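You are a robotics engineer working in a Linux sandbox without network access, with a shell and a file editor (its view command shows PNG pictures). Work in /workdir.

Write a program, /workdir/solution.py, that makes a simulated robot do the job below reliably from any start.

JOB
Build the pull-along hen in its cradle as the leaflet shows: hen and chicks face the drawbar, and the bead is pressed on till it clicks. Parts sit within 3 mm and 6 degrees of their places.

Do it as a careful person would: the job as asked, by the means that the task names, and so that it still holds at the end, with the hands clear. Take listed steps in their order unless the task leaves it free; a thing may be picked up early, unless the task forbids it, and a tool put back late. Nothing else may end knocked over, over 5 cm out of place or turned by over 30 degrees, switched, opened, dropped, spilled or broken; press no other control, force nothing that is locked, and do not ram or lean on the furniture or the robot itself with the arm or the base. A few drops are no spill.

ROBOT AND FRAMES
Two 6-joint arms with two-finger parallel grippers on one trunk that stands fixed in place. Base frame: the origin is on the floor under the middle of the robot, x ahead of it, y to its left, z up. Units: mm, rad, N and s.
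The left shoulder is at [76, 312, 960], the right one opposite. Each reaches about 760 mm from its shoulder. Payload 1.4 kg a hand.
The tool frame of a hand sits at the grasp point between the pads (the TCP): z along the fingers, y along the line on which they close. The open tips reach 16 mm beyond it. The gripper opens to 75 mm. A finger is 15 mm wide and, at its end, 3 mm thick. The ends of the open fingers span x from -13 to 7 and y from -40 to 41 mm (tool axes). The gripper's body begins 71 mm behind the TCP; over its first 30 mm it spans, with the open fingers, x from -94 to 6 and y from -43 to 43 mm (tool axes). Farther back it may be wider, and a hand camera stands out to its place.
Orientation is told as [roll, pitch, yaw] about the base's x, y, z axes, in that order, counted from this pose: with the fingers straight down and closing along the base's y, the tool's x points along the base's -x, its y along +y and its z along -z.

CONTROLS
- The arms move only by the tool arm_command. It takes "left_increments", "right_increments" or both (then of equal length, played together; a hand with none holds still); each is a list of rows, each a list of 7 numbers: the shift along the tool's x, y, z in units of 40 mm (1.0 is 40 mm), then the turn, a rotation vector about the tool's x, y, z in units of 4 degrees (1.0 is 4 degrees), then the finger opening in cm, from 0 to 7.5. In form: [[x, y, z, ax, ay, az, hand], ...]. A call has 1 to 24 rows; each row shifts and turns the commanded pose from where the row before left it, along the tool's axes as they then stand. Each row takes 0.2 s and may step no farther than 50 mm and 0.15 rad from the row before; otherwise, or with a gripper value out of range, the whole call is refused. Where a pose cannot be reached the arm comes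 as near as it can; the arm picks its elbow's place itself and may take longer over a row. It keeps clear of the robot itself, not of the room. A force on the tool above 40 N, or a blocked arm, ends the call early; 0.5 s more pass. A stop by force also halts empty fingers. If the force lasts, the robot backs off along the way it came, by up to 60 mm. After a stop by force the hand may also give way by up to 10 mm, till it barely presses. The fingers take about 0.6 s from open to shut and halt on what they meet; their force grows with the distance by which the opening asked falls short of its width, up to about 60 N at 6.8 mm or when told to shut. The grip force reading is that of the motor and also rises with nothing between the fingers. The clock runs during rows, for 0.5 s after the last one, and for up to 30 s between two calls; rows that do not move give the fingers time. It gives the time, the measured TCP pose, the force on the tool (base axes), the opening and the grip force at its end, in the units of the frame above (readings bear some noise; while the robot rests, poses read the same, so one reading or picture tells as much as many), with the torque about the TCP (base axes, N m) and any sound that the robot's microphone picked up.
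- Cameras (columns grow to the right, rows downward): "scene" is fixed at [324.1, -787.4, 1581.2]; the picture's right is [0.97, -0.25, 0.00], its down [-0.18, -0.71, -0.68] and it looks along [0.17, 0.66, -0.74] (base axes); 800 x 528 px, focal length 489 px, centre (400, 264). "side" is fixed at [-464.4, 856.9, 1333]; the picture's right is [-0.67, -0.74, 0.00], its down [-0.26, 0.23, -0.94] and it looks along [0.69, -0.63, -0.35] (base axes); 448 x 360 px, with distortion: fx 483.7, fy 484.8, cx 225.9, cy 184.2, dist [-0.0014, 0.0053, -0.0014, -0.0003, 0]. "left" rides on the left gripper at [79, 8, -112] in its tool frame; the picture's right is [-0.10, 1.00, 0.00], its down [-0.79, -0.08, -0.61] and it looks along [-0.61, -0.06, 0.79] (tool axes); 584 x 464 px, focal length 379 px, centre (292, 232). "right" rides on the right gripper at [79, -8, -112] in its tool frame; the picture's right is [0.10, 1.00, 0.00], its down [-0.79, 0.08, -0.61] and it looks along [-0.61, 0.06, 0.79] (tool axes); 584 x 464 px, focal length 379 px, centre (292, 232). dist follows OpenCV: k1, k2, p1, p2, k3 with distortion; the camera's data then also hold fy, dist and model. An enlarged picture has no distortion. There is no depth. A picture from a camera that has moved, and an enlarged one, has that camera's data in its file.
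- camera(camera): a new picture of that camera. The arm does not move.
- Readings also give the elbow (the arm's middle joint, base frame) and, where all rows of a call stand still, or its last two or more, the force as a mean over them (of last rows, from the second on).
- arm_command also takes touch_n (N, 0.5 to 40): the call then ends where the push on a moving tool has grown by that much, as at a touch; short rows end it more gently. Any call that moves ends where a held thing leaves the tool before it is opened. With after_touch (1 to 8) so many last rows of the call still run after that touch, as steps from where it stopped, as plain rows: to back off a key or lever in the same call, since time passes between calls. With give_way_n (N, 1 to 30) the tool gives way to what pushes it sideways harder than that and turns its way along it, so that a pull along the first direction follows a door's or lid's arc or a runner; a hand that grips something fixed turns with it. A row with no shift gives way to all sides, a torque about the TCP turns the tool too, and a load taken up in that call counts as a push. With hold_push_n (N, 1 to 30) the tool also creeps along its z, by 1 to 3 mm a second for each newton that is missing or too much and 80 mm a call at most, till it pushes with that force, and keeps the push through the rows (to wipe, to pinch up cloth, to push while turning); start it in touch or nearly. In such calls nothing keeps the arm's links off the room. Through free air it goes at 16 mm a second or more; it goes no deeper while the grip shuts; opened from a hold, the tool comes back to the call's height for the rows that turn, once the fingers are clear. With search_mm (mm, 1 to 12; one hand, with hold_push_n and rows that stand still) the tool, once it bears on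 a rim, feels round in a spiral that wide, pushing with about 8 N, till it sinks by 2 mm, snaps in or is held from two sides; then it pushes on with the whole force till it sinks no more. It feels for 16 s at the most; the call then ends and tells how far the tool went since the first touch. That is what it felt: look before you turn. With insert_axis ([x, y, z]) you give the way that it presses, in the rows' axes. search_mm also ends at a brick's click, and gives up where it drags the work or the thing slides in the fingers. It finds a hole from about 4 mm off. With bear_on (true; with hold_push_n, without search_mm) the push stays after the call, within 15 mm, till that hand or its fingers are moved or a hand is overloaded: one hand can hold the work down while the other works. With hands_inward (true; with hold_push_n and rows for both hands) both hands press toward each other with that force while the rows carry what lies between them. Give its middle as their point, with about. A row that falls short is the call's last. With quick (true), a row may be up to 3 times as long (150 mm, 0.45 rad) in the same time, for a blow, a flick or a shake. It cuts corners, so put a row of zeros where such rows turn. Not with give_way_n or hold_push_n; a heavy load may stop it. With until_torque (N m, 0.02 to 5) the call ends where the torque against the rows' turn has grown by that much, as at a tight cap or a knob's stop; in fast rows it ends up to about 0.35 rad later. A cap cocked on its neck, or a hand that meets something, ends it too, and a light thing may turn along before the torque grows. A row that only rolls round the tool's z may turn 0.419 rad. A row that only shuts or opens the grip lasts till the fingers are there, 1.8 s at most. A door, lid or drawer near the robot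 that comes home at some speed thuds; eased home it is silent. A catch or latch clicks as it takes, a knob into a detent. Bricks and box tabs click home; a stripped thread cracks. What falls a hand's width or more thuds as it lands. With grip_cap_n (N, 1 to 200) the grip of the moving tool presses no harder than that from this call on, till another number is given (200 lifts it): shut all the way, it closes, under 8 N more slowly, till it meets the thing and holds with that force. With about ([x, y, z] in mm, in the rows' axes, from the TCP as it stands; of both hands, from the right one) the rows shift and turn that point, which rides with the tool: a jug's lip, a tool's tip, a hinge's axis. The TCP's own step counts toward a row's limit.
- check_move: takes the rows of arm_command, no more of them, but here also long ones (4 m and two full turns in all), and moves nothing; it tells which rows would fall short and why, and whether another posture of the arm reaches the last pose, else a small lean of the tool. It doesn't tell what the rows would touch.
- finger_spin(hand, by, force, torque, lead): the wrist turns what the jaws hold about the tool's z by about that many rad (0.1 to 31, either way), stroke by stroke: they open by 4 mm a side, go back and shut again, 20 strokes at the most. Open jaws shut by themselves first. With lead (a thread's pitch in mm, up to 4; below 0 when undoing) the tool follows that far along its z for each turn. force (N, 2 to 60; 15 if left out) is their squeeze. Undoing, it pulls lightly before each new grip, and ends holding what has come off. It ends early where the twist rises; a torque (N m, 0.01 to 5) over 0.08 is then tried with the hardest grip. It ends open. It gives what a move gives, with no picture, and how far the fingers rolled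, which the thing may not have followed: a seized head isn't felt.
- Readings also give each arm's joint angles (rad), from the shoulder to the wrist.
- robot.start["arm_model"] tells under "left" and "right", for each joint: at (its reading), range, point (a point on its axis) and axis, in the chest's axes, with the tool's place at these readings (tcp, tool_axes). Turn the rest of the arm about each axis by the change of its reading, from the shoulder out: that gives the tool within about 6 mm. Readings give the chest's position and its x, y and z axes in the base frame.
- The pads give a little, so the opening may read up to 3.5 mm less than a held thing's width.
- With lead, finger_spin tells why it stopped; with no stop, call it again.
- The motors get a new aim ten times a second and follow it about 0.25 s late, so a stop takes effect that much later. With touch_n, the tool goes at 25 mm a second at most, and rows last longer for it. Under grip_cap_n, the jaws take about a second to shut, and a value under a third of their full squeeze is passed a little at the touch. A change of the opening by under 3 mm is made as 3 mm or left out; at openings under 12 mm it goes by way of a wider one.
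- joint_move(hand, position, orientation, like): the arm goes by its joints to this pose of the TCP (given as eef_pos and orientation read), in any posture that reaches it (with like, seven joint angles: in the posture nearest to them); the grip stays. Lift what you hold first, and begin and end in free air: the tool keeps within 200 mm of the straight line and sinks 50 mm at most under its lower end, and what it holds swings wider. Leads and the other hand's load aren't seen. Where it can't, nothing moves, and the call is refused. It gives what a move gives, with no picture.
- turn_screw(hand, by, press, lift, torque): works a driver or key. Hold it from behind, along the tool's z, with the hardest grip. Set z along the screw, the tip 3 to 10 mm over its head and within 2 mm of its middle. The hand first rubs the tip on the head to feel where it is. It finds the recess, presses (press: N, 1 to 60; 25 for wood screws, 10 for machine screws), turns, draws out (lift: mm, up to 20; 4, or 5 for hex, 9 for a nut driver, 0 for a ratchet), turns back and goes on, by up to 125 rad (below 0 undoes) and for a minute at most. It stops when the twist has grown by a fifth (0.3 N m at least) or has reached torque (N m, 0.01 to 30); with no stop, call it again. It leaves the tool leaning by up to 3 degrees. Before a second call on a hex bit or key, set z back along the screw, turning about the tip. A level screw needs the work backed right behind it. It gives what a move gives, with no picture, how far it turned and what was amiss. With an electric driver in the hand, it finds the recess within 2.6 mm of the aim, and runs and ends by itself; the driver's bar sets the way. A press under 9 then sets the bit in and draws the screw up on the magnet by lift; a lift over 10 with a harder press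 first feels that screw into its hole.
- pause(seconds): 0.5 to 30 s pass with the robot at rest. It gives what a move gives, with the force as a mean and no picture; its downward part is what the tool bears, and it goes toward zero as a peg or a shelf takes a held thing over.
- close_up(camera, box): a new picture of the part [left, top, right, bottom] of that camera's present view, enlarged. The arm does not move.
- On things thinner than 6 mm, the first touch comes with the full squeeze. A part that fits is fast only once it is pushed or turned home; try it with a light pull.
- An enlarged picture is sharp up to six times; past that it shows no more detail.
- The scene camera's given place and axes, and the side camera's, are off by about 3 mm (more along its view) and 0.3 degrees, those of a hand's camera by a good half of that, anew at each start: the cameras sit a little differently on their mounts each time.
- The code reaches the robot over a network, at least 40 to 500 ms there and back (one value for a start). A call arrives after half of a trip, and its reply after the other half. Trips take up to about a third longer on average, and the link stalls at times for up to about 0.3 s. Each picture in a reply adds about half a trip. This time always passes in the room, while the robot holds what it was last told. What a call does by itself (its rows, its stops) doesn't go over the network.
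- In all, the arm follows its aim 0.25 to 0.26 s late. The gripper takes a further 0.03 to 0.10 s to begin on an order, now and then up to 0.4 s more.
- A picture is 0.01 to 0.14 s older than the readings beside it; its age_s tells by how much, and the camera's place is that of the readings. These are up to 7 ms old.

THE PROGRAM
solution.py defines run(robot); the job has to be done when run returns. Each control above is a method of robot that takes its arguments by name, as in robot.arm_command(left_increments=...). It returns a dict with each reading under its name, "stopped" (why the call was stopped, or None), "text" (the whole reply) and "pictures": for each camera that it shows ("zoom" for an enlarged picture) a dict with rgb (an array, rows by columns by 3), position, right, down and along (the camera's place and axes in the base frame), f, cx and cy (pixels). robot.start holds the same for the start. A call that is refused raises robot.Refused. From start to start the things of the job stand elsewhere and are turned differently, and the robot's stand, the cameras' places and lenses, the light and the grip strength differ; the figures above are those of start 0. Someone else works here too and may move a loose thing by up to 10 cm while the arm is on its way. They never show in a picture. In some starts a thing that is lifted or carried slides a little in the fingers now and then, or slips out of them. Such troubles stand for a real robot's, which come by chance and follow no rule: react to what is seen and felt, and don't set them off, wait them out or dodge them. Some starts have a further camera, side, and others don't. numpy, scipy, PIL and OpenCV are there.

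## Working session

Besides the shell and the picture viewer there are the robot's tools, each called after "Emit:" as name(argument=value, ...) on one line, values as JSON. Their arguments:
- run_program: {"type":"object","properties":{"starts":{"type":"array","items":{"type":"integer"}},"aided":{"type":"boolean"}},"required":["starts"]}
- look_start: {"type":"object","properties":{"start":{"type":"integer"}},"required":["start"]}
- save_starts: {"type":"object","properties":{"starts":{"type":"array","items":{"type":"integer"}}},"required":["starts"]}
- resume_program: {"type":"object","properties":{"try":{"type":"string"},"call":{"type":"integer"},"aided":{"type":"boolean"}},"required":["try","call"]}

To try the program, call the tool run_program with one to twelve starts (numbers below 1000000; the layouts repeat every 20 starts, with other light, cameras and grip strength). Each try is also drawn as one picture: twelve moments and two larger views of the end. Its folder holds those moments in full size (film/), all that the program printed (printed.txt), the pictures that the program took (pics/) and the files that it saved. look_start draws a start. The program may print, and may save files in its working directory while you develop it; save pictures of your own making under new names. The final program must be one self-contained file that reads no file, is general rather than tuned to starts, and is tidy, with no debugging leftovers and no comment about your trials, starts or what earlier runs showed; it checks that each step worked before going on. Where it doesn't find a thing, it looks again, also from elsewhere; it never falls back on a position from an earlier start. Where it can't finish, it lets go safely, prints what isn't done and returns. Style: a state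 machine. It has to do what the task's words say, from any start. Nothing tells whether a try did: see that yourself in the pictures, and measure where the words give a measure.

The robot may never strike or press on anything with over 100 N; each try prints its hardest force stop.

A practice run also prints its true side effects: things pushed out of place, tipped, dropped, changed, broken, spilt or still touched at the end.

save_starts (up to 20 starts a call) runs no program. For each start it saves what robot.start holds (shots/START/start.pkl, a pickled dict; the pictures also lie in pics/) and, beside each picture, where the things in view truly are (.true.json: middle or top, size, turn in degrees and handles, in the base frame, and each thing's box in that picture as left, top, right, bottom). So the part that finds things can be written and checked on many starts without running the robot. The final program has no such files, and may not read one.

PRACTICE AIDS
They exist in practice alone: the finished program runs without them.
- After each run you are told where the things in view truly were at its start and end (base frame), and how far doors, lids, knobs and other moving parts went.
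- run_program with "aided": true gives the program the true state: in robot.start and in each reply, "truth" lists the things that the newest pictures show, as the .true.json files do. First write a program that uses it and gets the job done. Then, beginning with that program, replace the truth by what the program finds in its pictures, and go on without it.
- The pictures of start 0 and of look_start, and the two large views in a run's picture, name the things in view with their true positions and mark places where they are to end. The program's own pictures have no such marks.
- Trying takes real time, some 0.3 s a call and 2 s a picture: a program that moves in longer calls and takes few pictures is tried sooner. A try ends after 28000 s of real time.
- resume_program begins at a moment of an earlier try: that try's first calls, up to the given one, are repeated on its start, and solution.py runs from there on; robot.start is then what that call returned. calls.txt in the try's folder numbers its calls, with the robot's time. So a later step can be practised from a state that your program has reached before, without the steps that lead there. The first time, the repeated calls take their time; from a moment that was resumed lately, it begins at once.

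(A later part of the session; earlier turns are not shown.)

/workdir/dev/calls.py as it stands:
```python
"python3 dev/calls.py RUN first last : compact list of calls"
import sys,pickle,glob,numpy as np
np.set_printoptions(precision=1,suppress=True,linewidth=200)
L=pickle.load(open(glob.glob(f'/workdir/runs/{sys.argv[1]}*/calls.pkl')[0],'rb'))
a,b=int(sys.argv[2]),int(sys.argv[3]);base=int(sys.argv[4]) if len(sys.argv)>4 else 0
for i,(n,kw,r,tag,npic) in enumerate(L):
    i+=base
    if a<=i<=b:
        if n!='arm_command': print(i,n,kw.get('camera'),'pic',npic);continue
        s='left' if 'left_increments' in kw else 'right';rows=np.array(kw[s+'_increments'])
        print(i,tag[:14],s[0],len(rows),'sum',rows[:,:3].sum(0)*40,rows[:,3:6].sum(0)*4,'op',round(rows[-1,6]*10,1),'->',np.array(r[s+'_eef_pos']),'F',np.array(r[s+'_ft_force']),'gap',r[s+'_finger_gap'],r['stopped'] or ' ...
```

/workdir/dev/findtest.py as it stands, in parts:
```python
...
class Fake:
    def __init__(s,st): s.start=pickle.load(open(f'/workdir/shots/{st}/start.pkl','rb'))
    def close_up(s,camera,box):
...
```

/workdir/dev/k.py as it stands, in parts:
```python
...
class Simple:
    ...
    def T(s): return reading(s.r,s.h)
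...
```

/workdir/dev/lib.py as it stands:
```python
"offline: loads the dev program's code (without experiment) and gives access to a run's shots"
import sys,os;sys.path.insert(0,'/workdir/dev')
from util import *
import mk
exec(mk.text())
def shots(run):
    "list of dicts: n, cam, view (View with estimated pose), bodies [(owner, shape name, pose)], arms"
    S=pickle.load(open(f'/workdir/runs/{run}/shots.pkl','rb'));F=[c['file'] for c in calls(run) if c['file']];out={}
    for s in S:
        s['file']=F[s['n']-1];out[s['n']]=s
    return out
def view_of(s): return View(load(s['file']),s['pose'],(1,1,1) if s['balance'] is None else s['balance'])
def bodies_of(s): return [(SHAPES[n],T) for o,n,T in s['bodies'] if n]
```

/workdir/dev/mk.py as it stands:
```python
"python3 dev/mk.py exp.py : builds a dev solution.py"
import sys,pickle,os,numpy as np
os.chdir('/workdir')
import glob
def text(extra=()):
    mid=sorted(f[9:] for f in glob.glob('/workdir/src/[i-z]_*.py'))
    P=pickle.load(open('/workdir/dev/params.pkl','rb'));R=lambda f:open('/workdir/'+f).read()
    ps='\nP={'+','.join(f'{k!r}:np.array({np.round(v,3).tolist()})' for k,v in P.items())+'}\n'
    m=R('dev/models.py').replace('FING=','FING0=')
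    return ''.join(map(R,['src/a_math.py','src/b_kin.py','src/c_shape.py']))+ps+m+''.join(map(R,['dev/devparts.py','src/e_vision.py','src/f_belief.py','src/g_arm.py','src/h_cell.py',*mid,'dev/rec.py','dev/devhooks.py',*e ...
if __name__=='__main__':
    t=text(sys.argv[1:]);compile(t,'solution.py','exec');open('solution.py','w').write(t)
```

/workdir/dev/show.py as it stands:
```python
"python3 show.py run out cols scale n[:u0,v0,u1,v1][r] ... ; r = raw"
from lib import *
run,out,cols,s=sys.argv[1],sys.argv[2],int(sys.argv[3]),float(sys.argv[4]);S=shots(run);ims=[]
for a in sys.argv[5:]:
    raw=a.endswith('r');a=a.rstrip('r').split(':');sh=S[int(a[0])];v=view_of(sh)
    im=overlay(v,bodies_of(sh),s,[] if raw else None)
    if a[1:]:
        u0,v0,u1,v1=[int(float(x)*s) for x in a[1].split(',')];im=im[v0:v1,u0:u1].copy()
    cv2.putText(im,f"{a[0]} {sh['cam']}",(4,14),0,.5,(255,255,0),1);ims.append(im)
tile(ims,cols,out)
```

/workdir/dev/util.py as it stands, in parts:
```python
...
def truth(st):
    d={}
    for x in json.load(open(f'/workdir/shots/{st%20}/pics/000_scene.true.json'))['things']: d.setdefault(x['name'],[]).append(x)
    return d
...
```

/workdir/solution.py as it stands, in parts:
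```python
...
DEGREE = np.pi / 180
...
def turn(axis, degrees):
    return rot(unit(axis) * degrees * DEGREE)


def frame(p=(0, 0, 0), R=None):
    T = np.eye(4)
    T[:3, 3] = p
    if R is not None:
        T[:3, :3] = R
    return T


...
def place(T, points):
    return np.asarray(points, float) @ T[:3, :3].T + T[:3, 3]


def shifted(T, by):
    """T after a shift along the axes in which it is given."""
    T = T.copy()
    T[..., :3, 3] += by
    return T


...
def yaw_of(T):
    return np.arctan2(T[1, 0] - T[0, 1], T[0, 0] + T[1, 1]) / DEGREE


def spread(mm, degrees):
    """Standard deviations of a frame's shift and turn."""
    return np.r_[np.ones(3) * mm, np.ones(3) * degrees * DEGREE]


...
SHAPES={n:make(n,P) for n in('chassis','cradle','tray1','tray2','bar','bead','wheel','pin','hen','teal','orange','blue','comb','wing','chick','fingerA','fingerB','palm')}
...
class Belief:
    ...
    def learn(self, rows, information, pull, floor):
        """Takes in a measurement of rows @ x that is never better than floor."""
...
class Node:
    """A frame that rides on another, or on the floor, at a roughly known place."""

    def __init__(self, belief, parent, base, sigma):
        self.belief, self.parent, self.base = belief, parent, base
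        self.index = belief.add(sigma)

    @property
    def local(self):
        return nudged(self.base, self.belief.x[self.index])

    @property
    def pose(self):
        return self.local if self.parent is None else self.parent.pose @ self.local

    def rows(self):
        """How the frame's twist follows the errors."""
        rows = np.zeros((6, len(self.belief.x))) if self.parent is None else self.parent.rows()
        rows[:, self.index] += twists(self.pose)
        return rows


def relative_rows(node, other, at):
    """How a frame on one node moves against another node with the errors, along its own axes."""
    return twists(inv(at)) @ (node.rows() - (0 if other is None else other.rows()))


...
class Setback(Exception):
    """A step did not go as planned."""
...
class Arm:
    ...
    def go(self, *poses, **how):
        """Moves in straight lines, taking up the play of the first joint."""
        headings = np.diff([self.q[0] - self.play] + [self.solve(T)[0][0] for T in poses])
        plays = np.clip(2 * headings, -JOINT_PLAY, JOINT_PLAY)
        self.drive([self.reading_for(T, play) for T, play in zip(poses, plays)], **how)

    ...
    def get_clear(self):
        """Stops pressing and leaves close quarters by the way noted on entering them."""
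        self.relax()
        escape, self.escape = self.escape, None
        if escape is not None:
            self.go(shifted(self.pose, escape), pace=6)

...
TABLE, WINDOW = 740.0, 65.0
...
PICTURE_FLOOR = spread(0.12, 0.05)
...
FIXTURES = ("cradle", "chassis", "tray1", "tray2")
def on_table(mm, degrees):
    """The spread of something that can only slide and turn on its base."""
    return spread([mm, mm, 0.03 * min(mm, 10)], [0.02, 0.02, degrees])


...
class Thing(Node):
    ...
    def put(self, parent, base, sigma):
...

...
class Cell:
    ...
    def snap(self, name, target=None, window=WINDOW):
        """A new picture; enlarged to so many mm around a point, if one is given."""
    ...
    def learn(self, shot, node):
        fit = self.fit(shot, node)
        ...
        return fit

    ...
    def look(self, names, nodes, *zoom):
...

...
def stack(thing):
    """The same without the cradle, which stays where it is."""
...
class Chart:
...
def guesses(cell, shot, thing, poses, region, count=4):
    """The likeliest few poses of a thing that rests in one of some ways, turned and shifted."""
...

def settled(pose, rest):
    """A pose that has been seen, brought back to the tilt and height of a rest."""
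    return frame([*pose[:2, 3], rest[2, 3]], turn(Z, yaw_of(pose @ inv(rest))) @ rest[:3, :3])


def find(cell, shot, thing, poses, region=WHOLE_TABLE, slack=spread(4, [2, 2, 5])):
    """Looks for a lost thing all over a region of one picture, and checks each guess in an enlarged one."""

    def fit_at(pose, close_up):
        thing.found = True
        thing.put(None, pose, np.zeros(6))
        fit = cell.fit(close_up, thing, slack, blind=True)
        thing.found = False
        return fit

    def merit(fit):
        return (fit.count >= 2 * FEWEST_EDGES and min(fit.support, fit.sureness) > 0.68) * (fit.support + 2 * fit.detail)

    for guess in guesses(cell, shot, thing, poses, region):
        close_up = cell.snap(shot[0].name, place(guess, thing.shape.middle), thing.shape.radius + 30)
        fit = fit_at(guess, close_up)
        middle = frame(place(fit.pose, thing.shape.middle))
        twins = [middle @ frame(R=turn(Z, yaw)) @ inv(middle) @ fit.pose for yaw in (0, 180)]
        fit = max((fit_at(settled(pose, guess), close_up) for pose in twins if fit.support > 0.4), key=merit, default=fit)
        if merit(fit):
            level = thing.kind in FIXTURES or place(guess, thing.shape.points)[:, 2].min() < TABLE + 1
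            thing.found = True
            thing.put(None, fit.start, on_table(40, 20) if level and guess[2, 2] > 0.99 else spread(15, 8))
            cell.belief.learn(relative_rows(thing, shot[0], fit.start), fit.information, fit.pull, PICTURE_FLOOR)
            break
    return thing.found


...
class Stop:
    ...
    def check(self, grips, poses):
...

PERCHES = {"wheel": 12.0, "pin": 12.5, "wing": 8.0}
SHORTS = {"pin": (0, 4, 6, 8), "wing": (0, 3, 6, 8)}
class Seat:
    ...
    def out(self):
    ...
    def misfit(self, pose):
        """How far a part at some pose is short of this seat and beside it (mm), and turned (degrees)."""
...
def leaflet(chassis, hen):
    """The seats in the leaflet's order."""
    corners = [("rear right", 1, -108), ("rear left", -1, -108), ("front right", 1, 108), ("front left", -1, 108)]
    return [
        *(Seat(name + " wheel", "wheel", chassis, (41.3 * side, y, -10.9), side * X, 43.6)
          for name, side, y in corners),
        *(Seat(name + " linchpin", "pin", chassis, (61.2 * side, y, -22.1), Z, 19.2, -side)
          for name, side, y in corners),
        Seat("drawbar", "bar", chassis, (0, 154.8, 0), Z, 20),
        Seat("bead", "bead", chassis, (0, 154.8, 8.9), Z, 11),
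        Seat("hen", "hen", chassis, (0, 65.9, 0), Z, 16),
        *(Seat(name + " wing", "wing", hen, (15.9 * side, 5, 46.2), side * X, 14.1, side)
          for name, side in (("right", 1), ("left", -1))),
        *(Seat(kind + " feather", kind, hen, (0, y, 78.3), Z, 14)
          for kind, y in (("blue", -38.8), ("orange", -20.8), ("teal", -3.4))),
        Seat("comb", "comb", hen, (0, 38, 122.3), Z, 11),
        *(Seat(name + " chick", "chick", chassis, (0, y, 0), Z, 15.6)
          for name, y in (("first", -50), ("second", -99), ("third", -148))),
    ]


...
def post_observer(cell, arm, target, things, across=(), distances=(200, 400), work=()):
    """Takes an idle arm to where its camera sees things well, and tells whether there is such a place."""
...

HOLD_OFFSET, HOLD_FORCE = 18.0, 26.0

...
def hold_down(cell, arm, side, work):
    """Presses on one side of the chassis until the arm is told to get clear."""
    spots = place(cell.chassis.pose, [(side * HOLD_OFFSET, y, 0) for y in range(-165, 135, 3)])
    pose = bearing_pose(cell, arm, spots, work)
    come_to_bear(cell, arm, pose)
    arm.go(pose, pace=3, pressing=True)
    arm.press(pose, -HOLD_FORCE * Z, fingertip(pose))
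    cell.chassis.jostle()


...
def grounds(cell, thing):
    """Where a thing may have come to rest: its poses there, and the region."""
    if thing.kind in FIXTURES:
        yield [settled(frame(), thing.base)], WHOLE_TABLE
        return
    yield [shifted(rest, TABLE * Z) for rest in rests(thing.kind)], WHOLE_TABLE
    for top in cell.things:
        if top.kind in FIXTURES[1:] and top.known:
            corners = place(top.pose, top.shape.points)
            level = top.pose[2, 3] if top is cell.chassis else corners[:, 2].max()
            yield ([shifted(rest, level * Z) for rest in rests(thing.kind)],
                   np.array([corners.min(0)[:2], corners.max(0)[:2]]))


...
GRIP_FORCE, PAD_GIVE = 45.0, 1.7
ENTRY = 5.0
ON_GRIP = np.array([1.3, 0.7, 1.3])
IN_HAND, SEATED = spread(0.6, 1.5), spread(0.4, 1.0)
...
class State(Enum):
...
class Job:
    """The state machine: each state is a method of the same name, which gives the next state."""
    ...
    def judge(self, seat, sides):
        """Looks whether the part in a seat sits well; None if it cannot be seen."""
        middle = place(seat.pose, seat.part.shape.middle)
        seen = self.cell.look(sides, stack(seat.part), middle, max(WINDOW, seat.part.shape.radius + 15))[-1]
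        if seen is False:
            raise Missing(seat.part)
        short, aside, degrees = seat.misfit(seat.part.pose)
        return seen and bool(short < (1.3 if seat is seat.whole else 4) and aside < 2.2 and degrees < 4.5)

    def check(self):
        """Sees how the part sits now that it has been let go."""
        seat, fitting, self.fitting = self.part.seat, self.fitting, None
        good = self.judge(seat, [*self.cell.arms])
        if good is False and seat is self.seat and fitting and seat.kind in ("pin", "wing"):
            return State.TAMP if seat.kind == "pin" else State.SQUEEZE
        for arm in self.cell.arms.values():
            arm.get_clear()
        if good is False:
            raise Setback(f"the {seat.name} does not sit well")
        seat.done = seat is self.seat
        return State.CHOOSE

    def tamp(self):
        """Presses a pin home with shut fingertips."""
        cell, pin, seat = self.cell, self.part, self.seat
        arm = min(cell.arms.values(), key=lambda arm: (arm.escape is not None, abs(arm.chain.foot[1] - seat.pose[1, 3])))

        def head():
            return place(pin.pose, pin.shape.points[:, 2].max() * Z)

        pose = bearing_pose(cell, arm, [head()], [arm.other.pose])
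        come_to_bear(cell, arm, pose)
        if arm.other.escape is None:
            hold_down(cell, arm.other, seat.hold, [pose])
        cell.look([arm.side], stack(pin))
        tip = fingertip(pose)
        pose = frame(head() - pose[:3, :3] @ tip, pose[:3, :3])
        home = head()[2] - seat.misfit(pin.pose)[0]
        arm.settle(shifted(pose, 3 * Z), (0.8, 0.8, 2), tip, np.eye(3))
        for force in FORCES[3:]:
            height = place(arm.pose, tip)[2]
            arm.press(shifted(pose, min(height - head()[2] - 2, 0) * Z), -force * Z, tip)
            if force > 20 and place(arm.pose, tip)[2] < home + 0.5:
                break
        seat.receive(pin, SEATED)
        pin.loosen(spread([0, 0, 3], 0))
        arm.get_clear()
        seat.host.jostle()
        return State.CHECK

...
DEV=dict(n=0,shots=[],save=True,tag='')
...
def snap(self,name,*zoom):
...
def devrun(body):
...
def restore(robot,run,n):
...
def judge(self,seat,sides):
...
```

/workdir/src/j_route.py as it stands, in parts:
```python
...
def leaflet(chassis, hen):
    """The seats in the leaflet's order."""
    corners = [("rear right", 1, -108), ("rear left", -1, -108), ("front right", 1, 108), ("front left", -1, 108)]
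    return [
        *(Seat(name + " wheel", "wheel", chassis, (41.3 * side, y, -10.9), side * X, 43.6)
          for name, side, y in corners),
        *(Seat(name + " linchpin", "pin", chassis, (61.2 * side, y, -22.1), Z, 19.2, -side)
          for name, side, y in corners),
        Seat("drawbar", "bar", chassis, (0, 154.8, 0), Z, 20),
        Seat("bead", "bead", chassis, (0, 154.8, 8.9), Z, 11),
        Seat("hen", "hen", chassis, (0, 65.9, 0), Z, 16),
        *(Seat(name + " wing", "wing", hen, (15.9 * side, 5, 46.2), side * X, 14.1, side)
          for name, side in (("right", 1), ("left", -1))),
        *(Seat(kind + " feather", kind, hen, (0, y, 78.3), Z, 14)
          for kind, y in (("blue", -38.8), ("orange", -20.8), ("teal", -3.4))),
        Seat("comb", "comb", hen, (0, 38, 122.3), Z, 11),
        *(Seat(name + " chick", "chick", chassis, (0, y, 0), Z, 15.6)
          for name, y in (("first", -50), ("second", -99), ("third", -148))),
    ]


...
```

```bash
cd /workdir && cat > dev/sub.py <<'E'
import os;os.chdir('/workdir')
def sub(f,a,b):
    f=f if '/' in f else __import__('glob').glob(f'/workdir/src/{f}*.py')[0]
    s=open(f).read();assert s.count(a)==1,(f,s.count(a),a);open(f,'w').write(s.replace(a,b))
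def between(f,a,b,new):
    "replaces from a up to (not including) b"
    f=f if '/' in f else __import__('glob').glob(f'/workdir/src/{f}*.py')[0]
    s=open(f).read();assert s.count(a)==1,(f,s.count(a),a);i=s.index(a);j=s.index(b,i+1) if b else len(s);open(f,'w').write(s[:i]+new+s[j:])
E
cd dev && python3 - <<'E'
from sub import *
sub('a_',"    return np.arctan2(T[1, 0] - T[0, 1], T[0, 0] + T[1, 1]) / DEGREE","    return np.arctan2(-T[0, 1], T[1, 1]) / DEGREE")
between('i_find',"def settled(","def find(",'''def lookalikes(thing, seen, poses):
    """The ways to rest in which a thing takes up much the same place as it was seen to."""
    middle = thing.shape.middle
    turned = [frame(R=turn(Z, yaw_of(seen) + more)) @ pose
              for pose in poses for more in range(0, 360, 30 if thing.kind == "bead" and abs(pose[2, 2]) < 0.5 else 180)]
    return [shifted(pose, (place(seen, middle) - place(pose, middle)) * [1, 1, 0]) for pose in turned]


''')
between('i_find',"    for guess in guesses(cell, shot, thing, poses, region):",None,'''    for guess in guesses(cell, shot, thing, poses, region):
        close_up = cell.snap(shot[0].name, place(guess, thing.shape.middle), thing.shape.radius + 30)
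        fit = fit_at(guess, close_up)
        if fit.support > 0.3:
            fit = max((fit_at(pose, close_up) for pose in lookalikes(thing, fit.pose, poses)), key=merit)
        if merit(fit):
            level = fit.start[2, 2] > 0.99 and (thing.kind in FIXTURES or fit.start[2, 3] < TABLE + 1)
            thing.found = True
            thing.put(None, fit.start, on_table(40, 20) if level else spread(15, 8))
            cell.belief.learn(relative_rows(thing, shot[0], fit.start), fit.information, fit.pull, PICTURE_FLOOR)
            break
    return thing.found
''')
sub('l_',"[settled(frame(), thing.base)]","[frame(thing.base[2, 3] * Z)]")
sub('j_',"(61.2 * side, y, -22.1), Z, 19.2","(61.2 * side, y, -22.8), Z, 19.9")
sub('j_','"pin": 12.5','"pin": 13.2')
sub('k_',"    arm.go(pose, pace=3, pressing=True)\n","    arm.go(shifted(pose, -TOUCH * Z), pace=3, pressing=True)\n")
sub('k_',"HOLD_OFFSET, HOLD_FORCE = 18.0, 26.0","HOLD_OFFSET, HOLD_FORCE, TOUCH = 18.0, 26.0, 2.0")
sub('m_',"tip, np.eye(3))\n        for force","tip, np.eye(3))\n        arm.go(shifted(pose, -TOUCH * Z), pace=5, pressing=True)\n        for force")
between('m_',"    def check(self):","    def tamp(self):",'''    def check(self):
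        """Sees how the part sits now that it has been let go; if it is hidden, from elsewhere."""
        cell, seat, fitting, self.fitting = self.cell, self.part.seat, self.fitting, None
        may_press = fitting and seat is self.seat and seat.kind in ("pin", "wing")
        good = self.judge(seat, [*cell.arms])
        if may_press and not (good or good is None and seat.misfit(self.part.pose)[0] < HOME):
            return State.TAMP if seat.kind == "pin" else State.SQUEEZE
        for arm in cell.arms.values():
            arm.get_clear()
        for arm in cell.arms.values():
            if good is None and post_observer(cell, arm, seat.middle, [self.part], [seat.out]):
                good = self.judge(seat, [arm.side])
        if not good:
            raise Setback(f"the {seat.name} does not sit well")
        seat.done = seat is self.seat
        return State.CHOOSE

''')
sub('m_',"""        middle = place(seat.pose, seat.part.shape.middle)
        seen = self.cell.look(sides, stack(seat.part), middle, max""","""        seen = self.cell.look(sides, stack(seat.part), seat.middle, max""")
sub('m_',"short < (1.3 if seat","short < (HOME if seat")
sub('m_',"ENTRY = 5.0\n","ENTRY, HOME = 5.0, 1.3\n")
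sub('j_',"    @property\n    def out(self):","    @property\n    def middle(self):\n        return place(self.pose, SHAPES[self.kind].middle)\n\n    @property\n    def out(self):")
E
cat > full.py <<'E'
DEV['stop']=1
run=devrun(lambda robot:Job(robot).run())
E
cat > res <<'E'
#!/bin/sh
# dev/res RUN CALL [extra python] : builds a solution.py that resumes from a checkpoint
cd /workdir; cat > dev/_res.py <<EOF
DEV['stop']=1
def body(robot):
    job=restore(robot,'$1',$2);job.setbacks.clear()
    $3
    job.run(State.CHOOSE)
run=devrun(body)
EOF
dev/b _res
E
chmod +x res; cd ..; python3 dev/findtest.py 0 1 2 2>&1 | tail -4 | cut -c1-200
dev/res 024_start3 495 "b=next(t for t in job.cell.things if t.kind=='bead');b.put(None,frame([467.5,107.5,740]),on_table(3,1))"
```

```text
0 cradle 3.6mm 0.1deg 0.4s | tray1 4.1mm 0.1deg 0.8s | tray2 2.9mm 0.0deg 0.9s | bar 3.9mm 0.6deg 0.4s | bead NO 0.1s
1 cradle 3.9mm 0.3deg 0.3s | tray1 4.9mm 0.4deg 0.7s | tray2 7.1mm 0.4deg 0.7s | bar 5.9mm 0.2deg 0.2s | bead NO 0.2s
2 cradle 8.1mm 0.4deg 0.3s | tray1 5.6mm 0.2deg 0.7s | tray2 9.1mm 0.3deg 0.8s | bar 5.0mm 0.6deg 0.4s | bead 7.0mm 100.7deg 0.2s
```

Emit:
resume_program(try="024_start3", call=495, aided=true)

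```text
start 3: the program ran to its end; ended at 756 s after 42 calls; force stops 0; side effects: none; picture: runs/025_start3/film.png
truly, at the start (base frame, mm): red wheel middle [578.0, 312.0, 773.0], turned -109.0 degrees; walnut linchpin middle [515.0, 360.0, 763.0], turned -109.0 degrees; red wheel middle [547.0, 224.0, 773.0], turned -109.0 degrees; walnut linchpin middle [499.0, 315.0, 763.0], turned -109.0 degrees; red wheel middle [644.0, 290.0, 773.0], turned -109.0 degrees; walnut linchpin middle [484.0, 270.0, 763.0], turned -109.0 degrees; red wheel middle [613.0, 201.0, 773.0], turned -109.0 degrees; walnut linchpin middle [468.0, 224.0, 763.0], turned -109.0 degrees; walnut drawbar middle [371.0, 292.0, 745.0], turned -59.0 degrees; wooden hen middle [683.0, -490.0, 816.0], turned -105.0 degrees; walnut wing middle [539.0, -449.0, 764.0], turned -105.0 degrees; walnut wing middle [520.0, -523.0, 764.0], turned -105.0 degrees; red comb middle [555.0, -385.0, 768.0], turned -105.0 degrees; teal tail feather middle [629.0, -399.0, 786.0], turned -105.0 degrees; orange tail feather middle [611.0, -469.0, 784.0], turned -105.0 degrees; blue tail feather middle [592.0, -541.0, 776.0], turned -105.0 degrees
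truly, at the end (base frame, mm): red wheel middle [510.0, -208.0, 785.0], turned -90.0 degrees; red wheel middle [591.0, 9.0, 785.0], turned -90.0 degrees; walnut linchpin middle [487.0, 8.0, 792.0], turned -112.0 degrees; red wheel middle [508.0, 8.0, 785.0], turned -90.0 degrees; walnut linchpin middle [612.0, 8.0, 796.0], turned -102.0 degrees; red wheel middle [592.0, -207.0, 785.0], turned -90.0 degrees; walnut linchpin middle [612.0, -208.0, 790.0], turned -160.0 degrees; walnut drawbar middle [549.0, 74.0, 802.0], turned -90.0 degrees; wooden hen middle [683.0, -490.0, 816.0], turned -105.0 degrees; walnut wing middle [539.0, -449.0, 764.0], turned -105.0 degrees; walnut wing middle [520.0, -523.0, 764.0], turned -105.0 degrees; red comb middle [555.0, -385.0, 768.0], turned -105.0 degrees; teal tail feather middle [629.0, -399.0, 786.0], turned -105.0 degrees; orange tail feather middle [611.0, -469.0, 784.0], turned -105.0 degrees; blue tail feather middle [592.0, -541.0, 776.0], turned -105.0 degrees; wooden chick middle [487.0, -371.0, 778.0], turned -105.0 degrees
```

```bash
cd /workdir && dev/l 025 | cut -c1-200
```

```text
CHECKPOINT 495 bead
 -> bead left cost 2.7 grip w 22.4 dir [-0.1 -0.2 -0.9]
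 in hand [1.4 0 1.3 0.5 0 0.1] gap 21.8 width 22.4
 -> bead left cost 1.9 put bead [0 0 0 0 0 156.]
 watch [-8.8 13.9 17.0 -3.1 0.5 -1.6] hold [-0.2 -0.1 0.1 -0.2 0.6 0] ch [0.3 0 0]
 watch [0 0.5 17.5 0.4 -0.8 -0.2] hold [0.3 0.1 1.3 0.1 -0.1 -0.1] ch [0.3 0 0]
 advance F 0 -> [0 0.7 4.9 0.1 -0.1 0.1] read [0.5 -1.2 2.2]
 watch [0.7 0.5 5.7 0 -0.5 -0.4] hold [0.6 0.1 1.9 -0.1 -0.3 -0.4] ch [0.4 0 0]
 advance F 1.5 -> [0.5 0.9 4.5 0.3 -0.8 0] read [3.2 -1.6 5.7]
 advance F 3 -> [0.8 1.5 3.8 0.5 -0.9 0] read [3.3 -2.7 8.5]
 SAID heard: snap
 advance F 5 -> [0.4 1.7 2.9 0.6 -0.7 0] read [3.6 -2.5 11.]
 watch [1.3 0.6 4.1 -0.3 -1. -0.1] hold [0.7 0 2.1 -0.4 -0.4 -0.4] ch [0.5 0.1 0]
 judge bead False [0 0 1.3 0 -0.2 0]
CHECK: the bead does not sit well
Not done: bead, hen, right wing, left wing, blue feather, orange feather, teal feather, comb, first chick, second chick, third chick
```

```bash
cd /workdir/dev && python3 - <<'E'
from lib import *
for k,v in truth(3).items(): print(k,v[0].get('size'),v[0]['centre'])
for k,s in SHAPES.items(): print(k,(s.points.max(0)-s.points.min(0)).round(1),s.points.min(0).round(1),end=' | ')
print(list(shots('025_start3'))[-3:])
E
grep -A6 "== check" ../runs/025*/log.txt | cut -c1-160; python3 show.py 025_start3 /tmp/a.png 4 .8 10 11 12 13
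```

```text
red wheel [54.0, 24.0, 54.0] [578.0, 312.0, 773.0]
walnut linchpin [13.0, 13.0, 35.0] [515.0, 360.0, 763.0]
walnut drawbar [70.0, 28.0, 10.0] [371.0, 292.0, 745.0]
wooden hen [132.0, 50.0, 138.0] [683.0, -490.0, 816.0]
walnut wing [58.0, 10.0, 37.0] [539.0, -449.0, 764.0]
red comb [38.0, 10.0, 35.0] [555.0, -385.0, 768.0]
teal tail feather [21.0, 10.0, 75.0] [629.0, -399.0, 786.0]
orange tail feather [31.0, 10.0, 71.0] [611.0, -469.0, 784.0]
blue tail feather [41.0, 10.0, 56.0] [592.0, -541.0, 776.0]
chassis [145.8 349.7  41.8] [ -72.9 -174.9  -21.9] | cradle [ 76.  388.9  47.2] [ -38.  -194.5  -57.2] | tray1 [200.1 190.   16.8] [-105.3 -142.     0. ] | tray2 [270.4 209.9  21.9] [-244.4 -111.5    0. ] | bar [27.9 69.9  8.9] [-14.  -15.8   0. ] | bead [22.4 22.4 20.8] [-11.2 -11.2   0. ] | wheel [24. 56. 56.] [-12. -28. -28.] | pin [13.  13.  34.2] [-6.5 -6.5  0. ] | hen [ 50.  131.7 138.6] [-25. -59. -16.] | teal [ 9.8 21.1 74.7] [ -4.9 -12.7 -14. ] | orange [ 9.8 30.4 70.8] [ -4.9 -22.6 -14. ] | blue [ 9.8 39.7 55.7] [ -4.9 -33.6 -14. ] | comb [ 9.8 38.1 34.4] [ -4.9 -18.6 -10.9] | wing [10.  58.  35.6] [ -5.  -29.6 -18. ] | chick [14.2 46.1 62.1] [ -7.1 -21.2 -15.6] | fingerA [100.7  27.   74. ] [-94.   0. -58.] | fingerB [100.7  27.   74. ] [-94. -27. -58.] | palm [100. 100.  42.] [ -94.  -50. -101.] | [11, 12, 13]
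== check [bead] call 535 pic 11 cpu 7
    #12 left chassis exp 461 cnt 104 sup 0.85 sure 0.85 det 0.48 d [ 0.31 -0.48  0.76  0.08 -0.07  0.11] sd [0.14 0.1  0.39] 
    #13 right chassis exp 350 cnt 243 sup 0.81 sure 0.81 det 0.58 d [ 0.13  0.22  0.19 -0.05  0.04  0.06] sd [0.09 0.21 0.17] 
    #12 left bead exp 46 cnt 43 sup 0.98 sure 0.98 det 0.97 d [ 0.7   0.31  0.87 -0.29 -0.13  0.05] sd [0.33 0.26 1.43] 
    #13 right bead exp 47 cnt 43 sup 0.93 sure 0.93 det 0.95 d [-0.61 -0.24 -3.49  0.3  -0.21  0.03] sd [0.23 0.47 0.17] 
   judge bead False [ 0.04  0.09  1.32 -0.03 -0.26  0.07]
CHECK: the bead does not sit well
```

View /tmp/a.png

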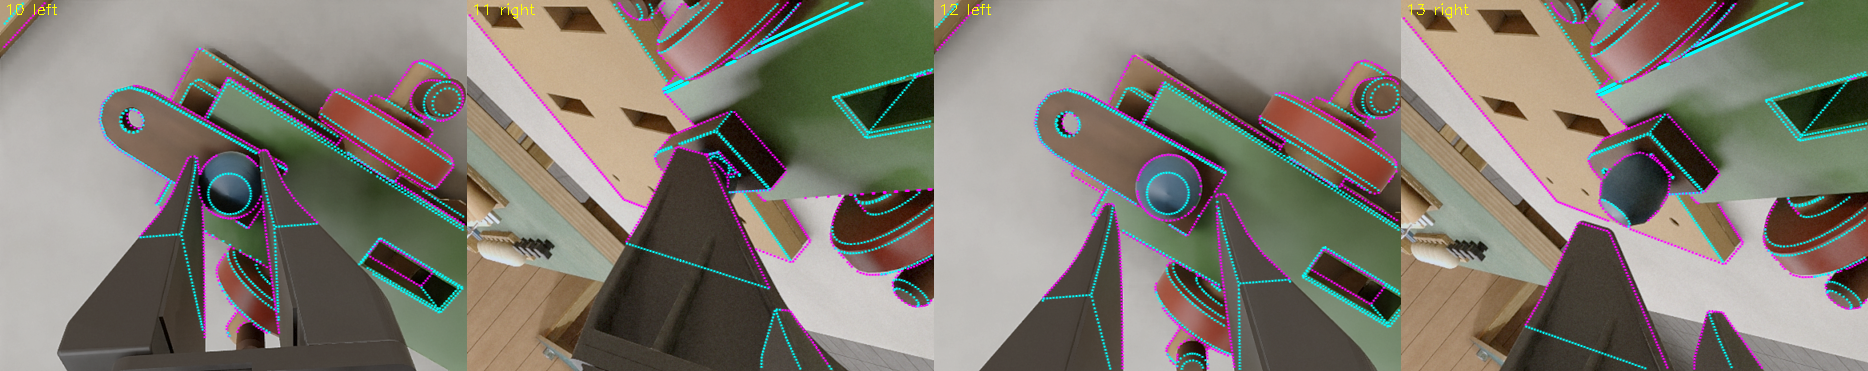

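```bash
cd /workdir && head -3 runs/025*/calls.txt | cut -c1-150; tail -1 runs/025*/calls.txt | cut -c1-150; cd dev; python3 - <<'E'
from sub import *
sub('j_',"(0, 154.8, 0), Z, 20","(0, 154.8, 0.5), Z, 19.5")
sub('j_',"(0, 154.8, 8.9), Z, 11","(0, 154.8, 10.1), Z, 10")
E
cd ..; dev/res 024_start3 495 "b=next(t for t in job.cell.things if t.kind=='bead');b.put(None,frame([467.5,107.5,740]),on_table(3,1));[setattr(s,'local',t.local) or setattr(s,'depth',t.depth) for s,t in zip(job.seats,leaflet(job.cell.chassis,job.seats[11].host))]"
```

```text
1 0.2 s close_up
2 0.8 s close_up
3 2.0 s close_up
537 756.1 s close_up
```

Emit:
resume_program(try="024_start3", call=495, aided=true)

```text
start 3: the program ran to its end; ended at 861 s after 105 calls; force stops 0; side effects: toy wing0 is still touched; picture: runs/026_start3/film.png
truly, at the start (base frame, mm): red wheel middle [578.0, 312.0, 773.0], turned -109.0 degrees; walnut linchpin middle [515.0, 360.0, 763.0], turned -109.0 degrees; red wheel middle [547.0, 224.0, 773.0], turned -109.0 degrees; walnut linchpin middle [499.0, 315.0, 763.0], turned -109.0 degrees; red wheel middle [644.0, 290.0, 773.0], turned -109.0 degrees; walnut linchpin middle [484.0, 270.0, 763.0], turned -109.0 degrees; red wheel middle [613.0, 201.0, 773.0], turned -109.0 degrees; walnut linchpin middle [468.0, 224.0, 763.0], turned -109.0 degrees; walnut drawbar middle [371.0, 292.0, 745.0], turned -59.0 degrees; wooden hen middle [683.0, -490.0, 816.0], turned -105.0 degrees; walnut wing middle [539.0, -449.0, 764.0], turned -105.0 degrees; walnut wing middle [520.0, -523.0, 764.0], turned -105.0 degrees; red comb middle [555.0, -385.0, 768.0], turned -105.0 degrees; teal tail feather middle [629.0, -399.0, 786.0],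 turned -105.0 degrees; orange tail feather middle [611.0, -469.0, 784.0], turned -105.0 degrees; blue tail feather middle [592.0, -541.0, 776.0], turned -105.0 degrees
truly, at the end (base frame, mm): red wheel middle [509.0, -208.0, 785.0], turned -90.0 degrees; walnut linchpin middle [489.0, -208.0, 790.0], turned -125.0 degrees; red wheel middle [591.0, 9.0, 785.0], turned -90.0 degrees; walnut linchpin middle [488.0, 8.0, 792.0], turned -112.0 degrees; red wheel middle [509.0, 8.0, 785.0], turned -90.0 degrees; walnut linchpin middle [612.0, 8.0, 796.0], turned -102.0 degrees; red wheel middle [592.0, -207.0, 785.0], turned -90.0 degrees; walnut linchpin middle [612.0, -208.0, 790.0], turned -160.0 degrees; walnut drawbar middle [549.0, 74.0, 802.0], turned -90.0 degrees; wooden hen middle [550.0, -27.0, 850.0], turned -90.0 degrees; walnut wing middle [385.0, -136.0, 821.0], turned -42.0 degrees; walnut wing middle [520.0, -523.0, 764.0], turned -105.0 degrees; red comb middle [555.0, -385.0, 768.0], turned -105.0 degrees; teal tail feather middle [629.0, -399.0, 786.0], turned -105.0 degrees; orange tail feather middle [611.0, -469.0, 784.0], turned -105.0 degrees; blue tail feather middle [592.0, -541.0, 776.0], turned -105.0 degrees
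```

```bash
cd /workdir && dev/l 026 | cut -c1-200
```

```text
CHECKPOINT 495 bead
 -> bead left cost 2.3 grip w 22.4 dir [0.3 -0.1 -0.9]
 in hand [-0.3 0 -0.1 0.1 -0.5 0] gap 21.2 width 22.4
 -> bead left cost 0.7 put bead [0 0 0 0 0 0]
 watch [-5.4 3.9 35.5 -0.1 0.1 0] hold [0.4 -0.1 -0.3 0.2 0.1 0] ch [0.1 0 0]
 watch [1.0 0.3 13.5 0 0.1 0.1] hold [0.4 -0.1 -0.3 0.2 0.2 0.1] ch [0.1 0 0]
 advance F 0 -> [-1.1 0.9 2.1 0.1 0.1 0] read [-5.6 3.2 0.1]
 watch [-0.8 0.3 1.9 0.1 0.2 -0.1] hold [0.5 -0.2 -0.5 0.3 0.3 0] ch [0.2 0.2 0]
 advance F 1.5 -> [-0.8 0.6 0 0 0 0.1] read [-3.9 2. 7.6]
 advance F 1.5 -> [-1.0 0.4 0.4 0 0 0.1] read [-6.1 2.7 4.2]
 advance F 3 -> [-1.2 0.8 0.1 0.1 0 0.2] read [-5.6 3.5 6.3]
 advance F 5 -> [-1.3 0.7 -0.1 0 0 0] read [-6. 2.7 9.]
 SAID heard: snap
 advance F 8 -> [-2.0 1.0 -0.9 0.1 0 0] read [2.4 -1.9 11.6]
 watch [-0.2 0.1 -0.1 0 0 -0.3] hold [0.5 -0.2 -0.4 0.5 0.5 0.1] ch [0.4 0 0]
 judge bead True [-0.1 0 0 0 0.2 0]
CHECKPOINT 534 hen
 -> hen right cost 3.5 grip w 33.0 dir [0.6 -0.1 -0.7]
 in hand [1.7 0 1. 0 0.5 0.1] gap 32.1 width 33.0
 -> hen right cost 0.4 put hen [0 0 0 0 0 0]
 watch [11.6 -27.1 26.2 -1.1 0.9 0.1] hold [0.2 0 -0.1 0 0.3 -0.1] ch [0.2 0.4 0]
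 watch [0.6 -0.2 19.4 0 0 -0.2] hold [0.5 0 -0.2 -0.1 0.1 -0.4] ch [0.1 0.4 0]
 advance F 0 -> [0.2 0.3 10.2 0 0 0] read [-0.5 0.4 1.1]
 watch [0.4 0.4 10.9 0.1 0 0] hold [0.4 0 -0.1 0 0.1 -0.3] ch [0.2 0.3 0]
 advance F 1.5 -> [-1.0 0.8 3.2 0 0.3 0] read [-2.6 -0.9 -0.1]
 advance F 1.5 -> [-0.6 1.3 -1.6 -0.1 0.3 0] read [-1.1 -2. 4.2]
 watch [0.5 0.6 -0.4 -0.1 0 -0.2] hold [0.3 0 0 0 0.1 -0.2] ch [0.1 0.5 0]
 judge hen True [0 0 -0.4 0 0 -0.1]
CHECKPOINT 570 right wing
 -> right wing right cost 17.8 grip w 10 dir [0 0 -1.]
 in hand [0.4 0 0.6 -3.6 -1.0 0] gap 9.4 width 10.0
 -> right wing left cost 15.9 grip w 34.1 dir [-0.2 -0.9 -0.2] MEET
GRASP: the wing is not held as planned
Not done: right wing, left wing, blue feather, orange feather, teal feather, comb, first chick, second chick, third chick
```

```bash
cd /workdir && sed -n '/== route \[right wing/,$p' runs/026*/log.txt | cut -c1-160; python3 dev/calls.py 026 588 600 495; cd dev; python3 - <<'E'
from lib import *
print(list(shots('026_start3'))[-5:])
E
```

```text
== route [right wing] call 583 pic 29 cpu 25
   -> right wing left cost 15.9 grip w 34.1 dir [-0.2  -0.94 -0.28] MEET
== reach [right wing] call 583 pic 29 cpu 27
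    #30 left wing exp 37 cnt 34 sup 0.94 sure 0.94 det 0.90 d [-0.76 -0.4  -0.72 -0.22 -0.04  0.2 ] sd [0.34 0.73 0.33] 
    #31 right wing exp 63 cnt 39 sup 0.68 sure 0.82 det 0.67 d [ 0.03  0.15  0.16 -0.06 -0.18 -0.01] sd [0.12 0.26 0.54] 
== grasp [right wing] call 589 pic 31 cpu 32
    # settle left 1 calls miss [-1.15 -0.57 -1.25]
    #32 left wing exp 50 cnt 45 sup 0.90 sure 0.90 det 0.78 d [-0.52 -0.33 -0.97 -0.12 -0.14  0.11] sd [0.37 0.55 0.2 ] 
    #33 right wing exp 28 cnt 25 sup 0.93 sure 0.93 det 0.83 d [-0.   -0.05  0.07 -0.03 -0.06  0.06] sd [0.15 0.36 0.5 ] 
    # settle left 2 calls miss [ 0.32 -0.23 -0.61]
GRASP: the wing is not held as planned
== recover [right wing] call 598 pic 33 cpu 33
Not done: right wing, left wing, blue feather, orange feather, teal feather, comb, first chick, second chick, third chick
588 camera right pic 31
589 reach right wi l 3 sum [ 3.2  2.3 52. ] [ 0.3 -0.1  0.6] op 44.1 -> [ 359.1 -115.3  853. ] F [-2.6  2.7  1.5] gap 44.5 
590 grasp right wi l 3 sum [-0.9 -0.1  7.8] [ 0.   0.1 -0. ] op 44.1 -> [ 363.7 -117.9  846.9] F [-3.3  3.9  1.5] gap 44.5 
591 camera left pic 32
592 camera right pic 33
593 grasp right wi l 3 sum [ 0.1  0.3 10.4] [0.2 0.  0.1] op 44.1 -> [ 370.5 -121.5  839.6] F [-3.   2.4  1.2] gap 44.5 
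594 grasp right wi l 3 sum [-0.6 -0.5  9. ] [ 0.1 -0.2 -0. ] op 44.1 -> [ 377.6 -124.6  833.7] F [-2.8  2.8  1.2] gap 44.5 
595 grasp right wi l 2 sum [2.8 0.4 2.1] [-0.1 -0.1 -0. ] op 44.1 -> [ 378.  -129.3  832.8] F [-2.9  4.   1.8] gap 44.5 
596 grasp right wi l 2 sum [-0.7  1.2 -2.9] [-0.4  0.5 -0.1] op 44.1 -> [ 377.1 -128.   832. ] F [ 1.2 -1.9 -2.5] gap 44.5 
597 grasp right wi l 1 sum [0. 0. 0.] [0. 0. 0.] op 0.0 -> [ 376.3 -127.8  831.7] F [ 1.   0.4 -0.8] gap 37.3 
598 grasp right wi l 2 sum [0. 0. 0.] [0. 0. 0.] op 0.0 -> [ 376.3 -127.8  831.7] F [ 1.2  0.4 -0.5] gap 37.3 
599 recover right  l 1 sum [0. 0. 0.] [0. 0. 0.] op 49.0 -> [ 376.4 -127.6  831.7] F [-0.1 -0.1 -0.7] gap 49.3 
600 recover right  l 6 sum [ -0.4   2.1 -29.8] [-0.2 -0.5  0. ] op 49.0 -> [ 358.8 -115.3  852.5] F [ 2.7 -3.  -1.7] gap 49.3 
[29, 30, 31, 32, 33]
```

```bash
cd /workdir/dev; python3 show.py 026_start3 /tmp/a.png 3 1.1 29 30 31 32 33 32r
```

```text
(no output)
```

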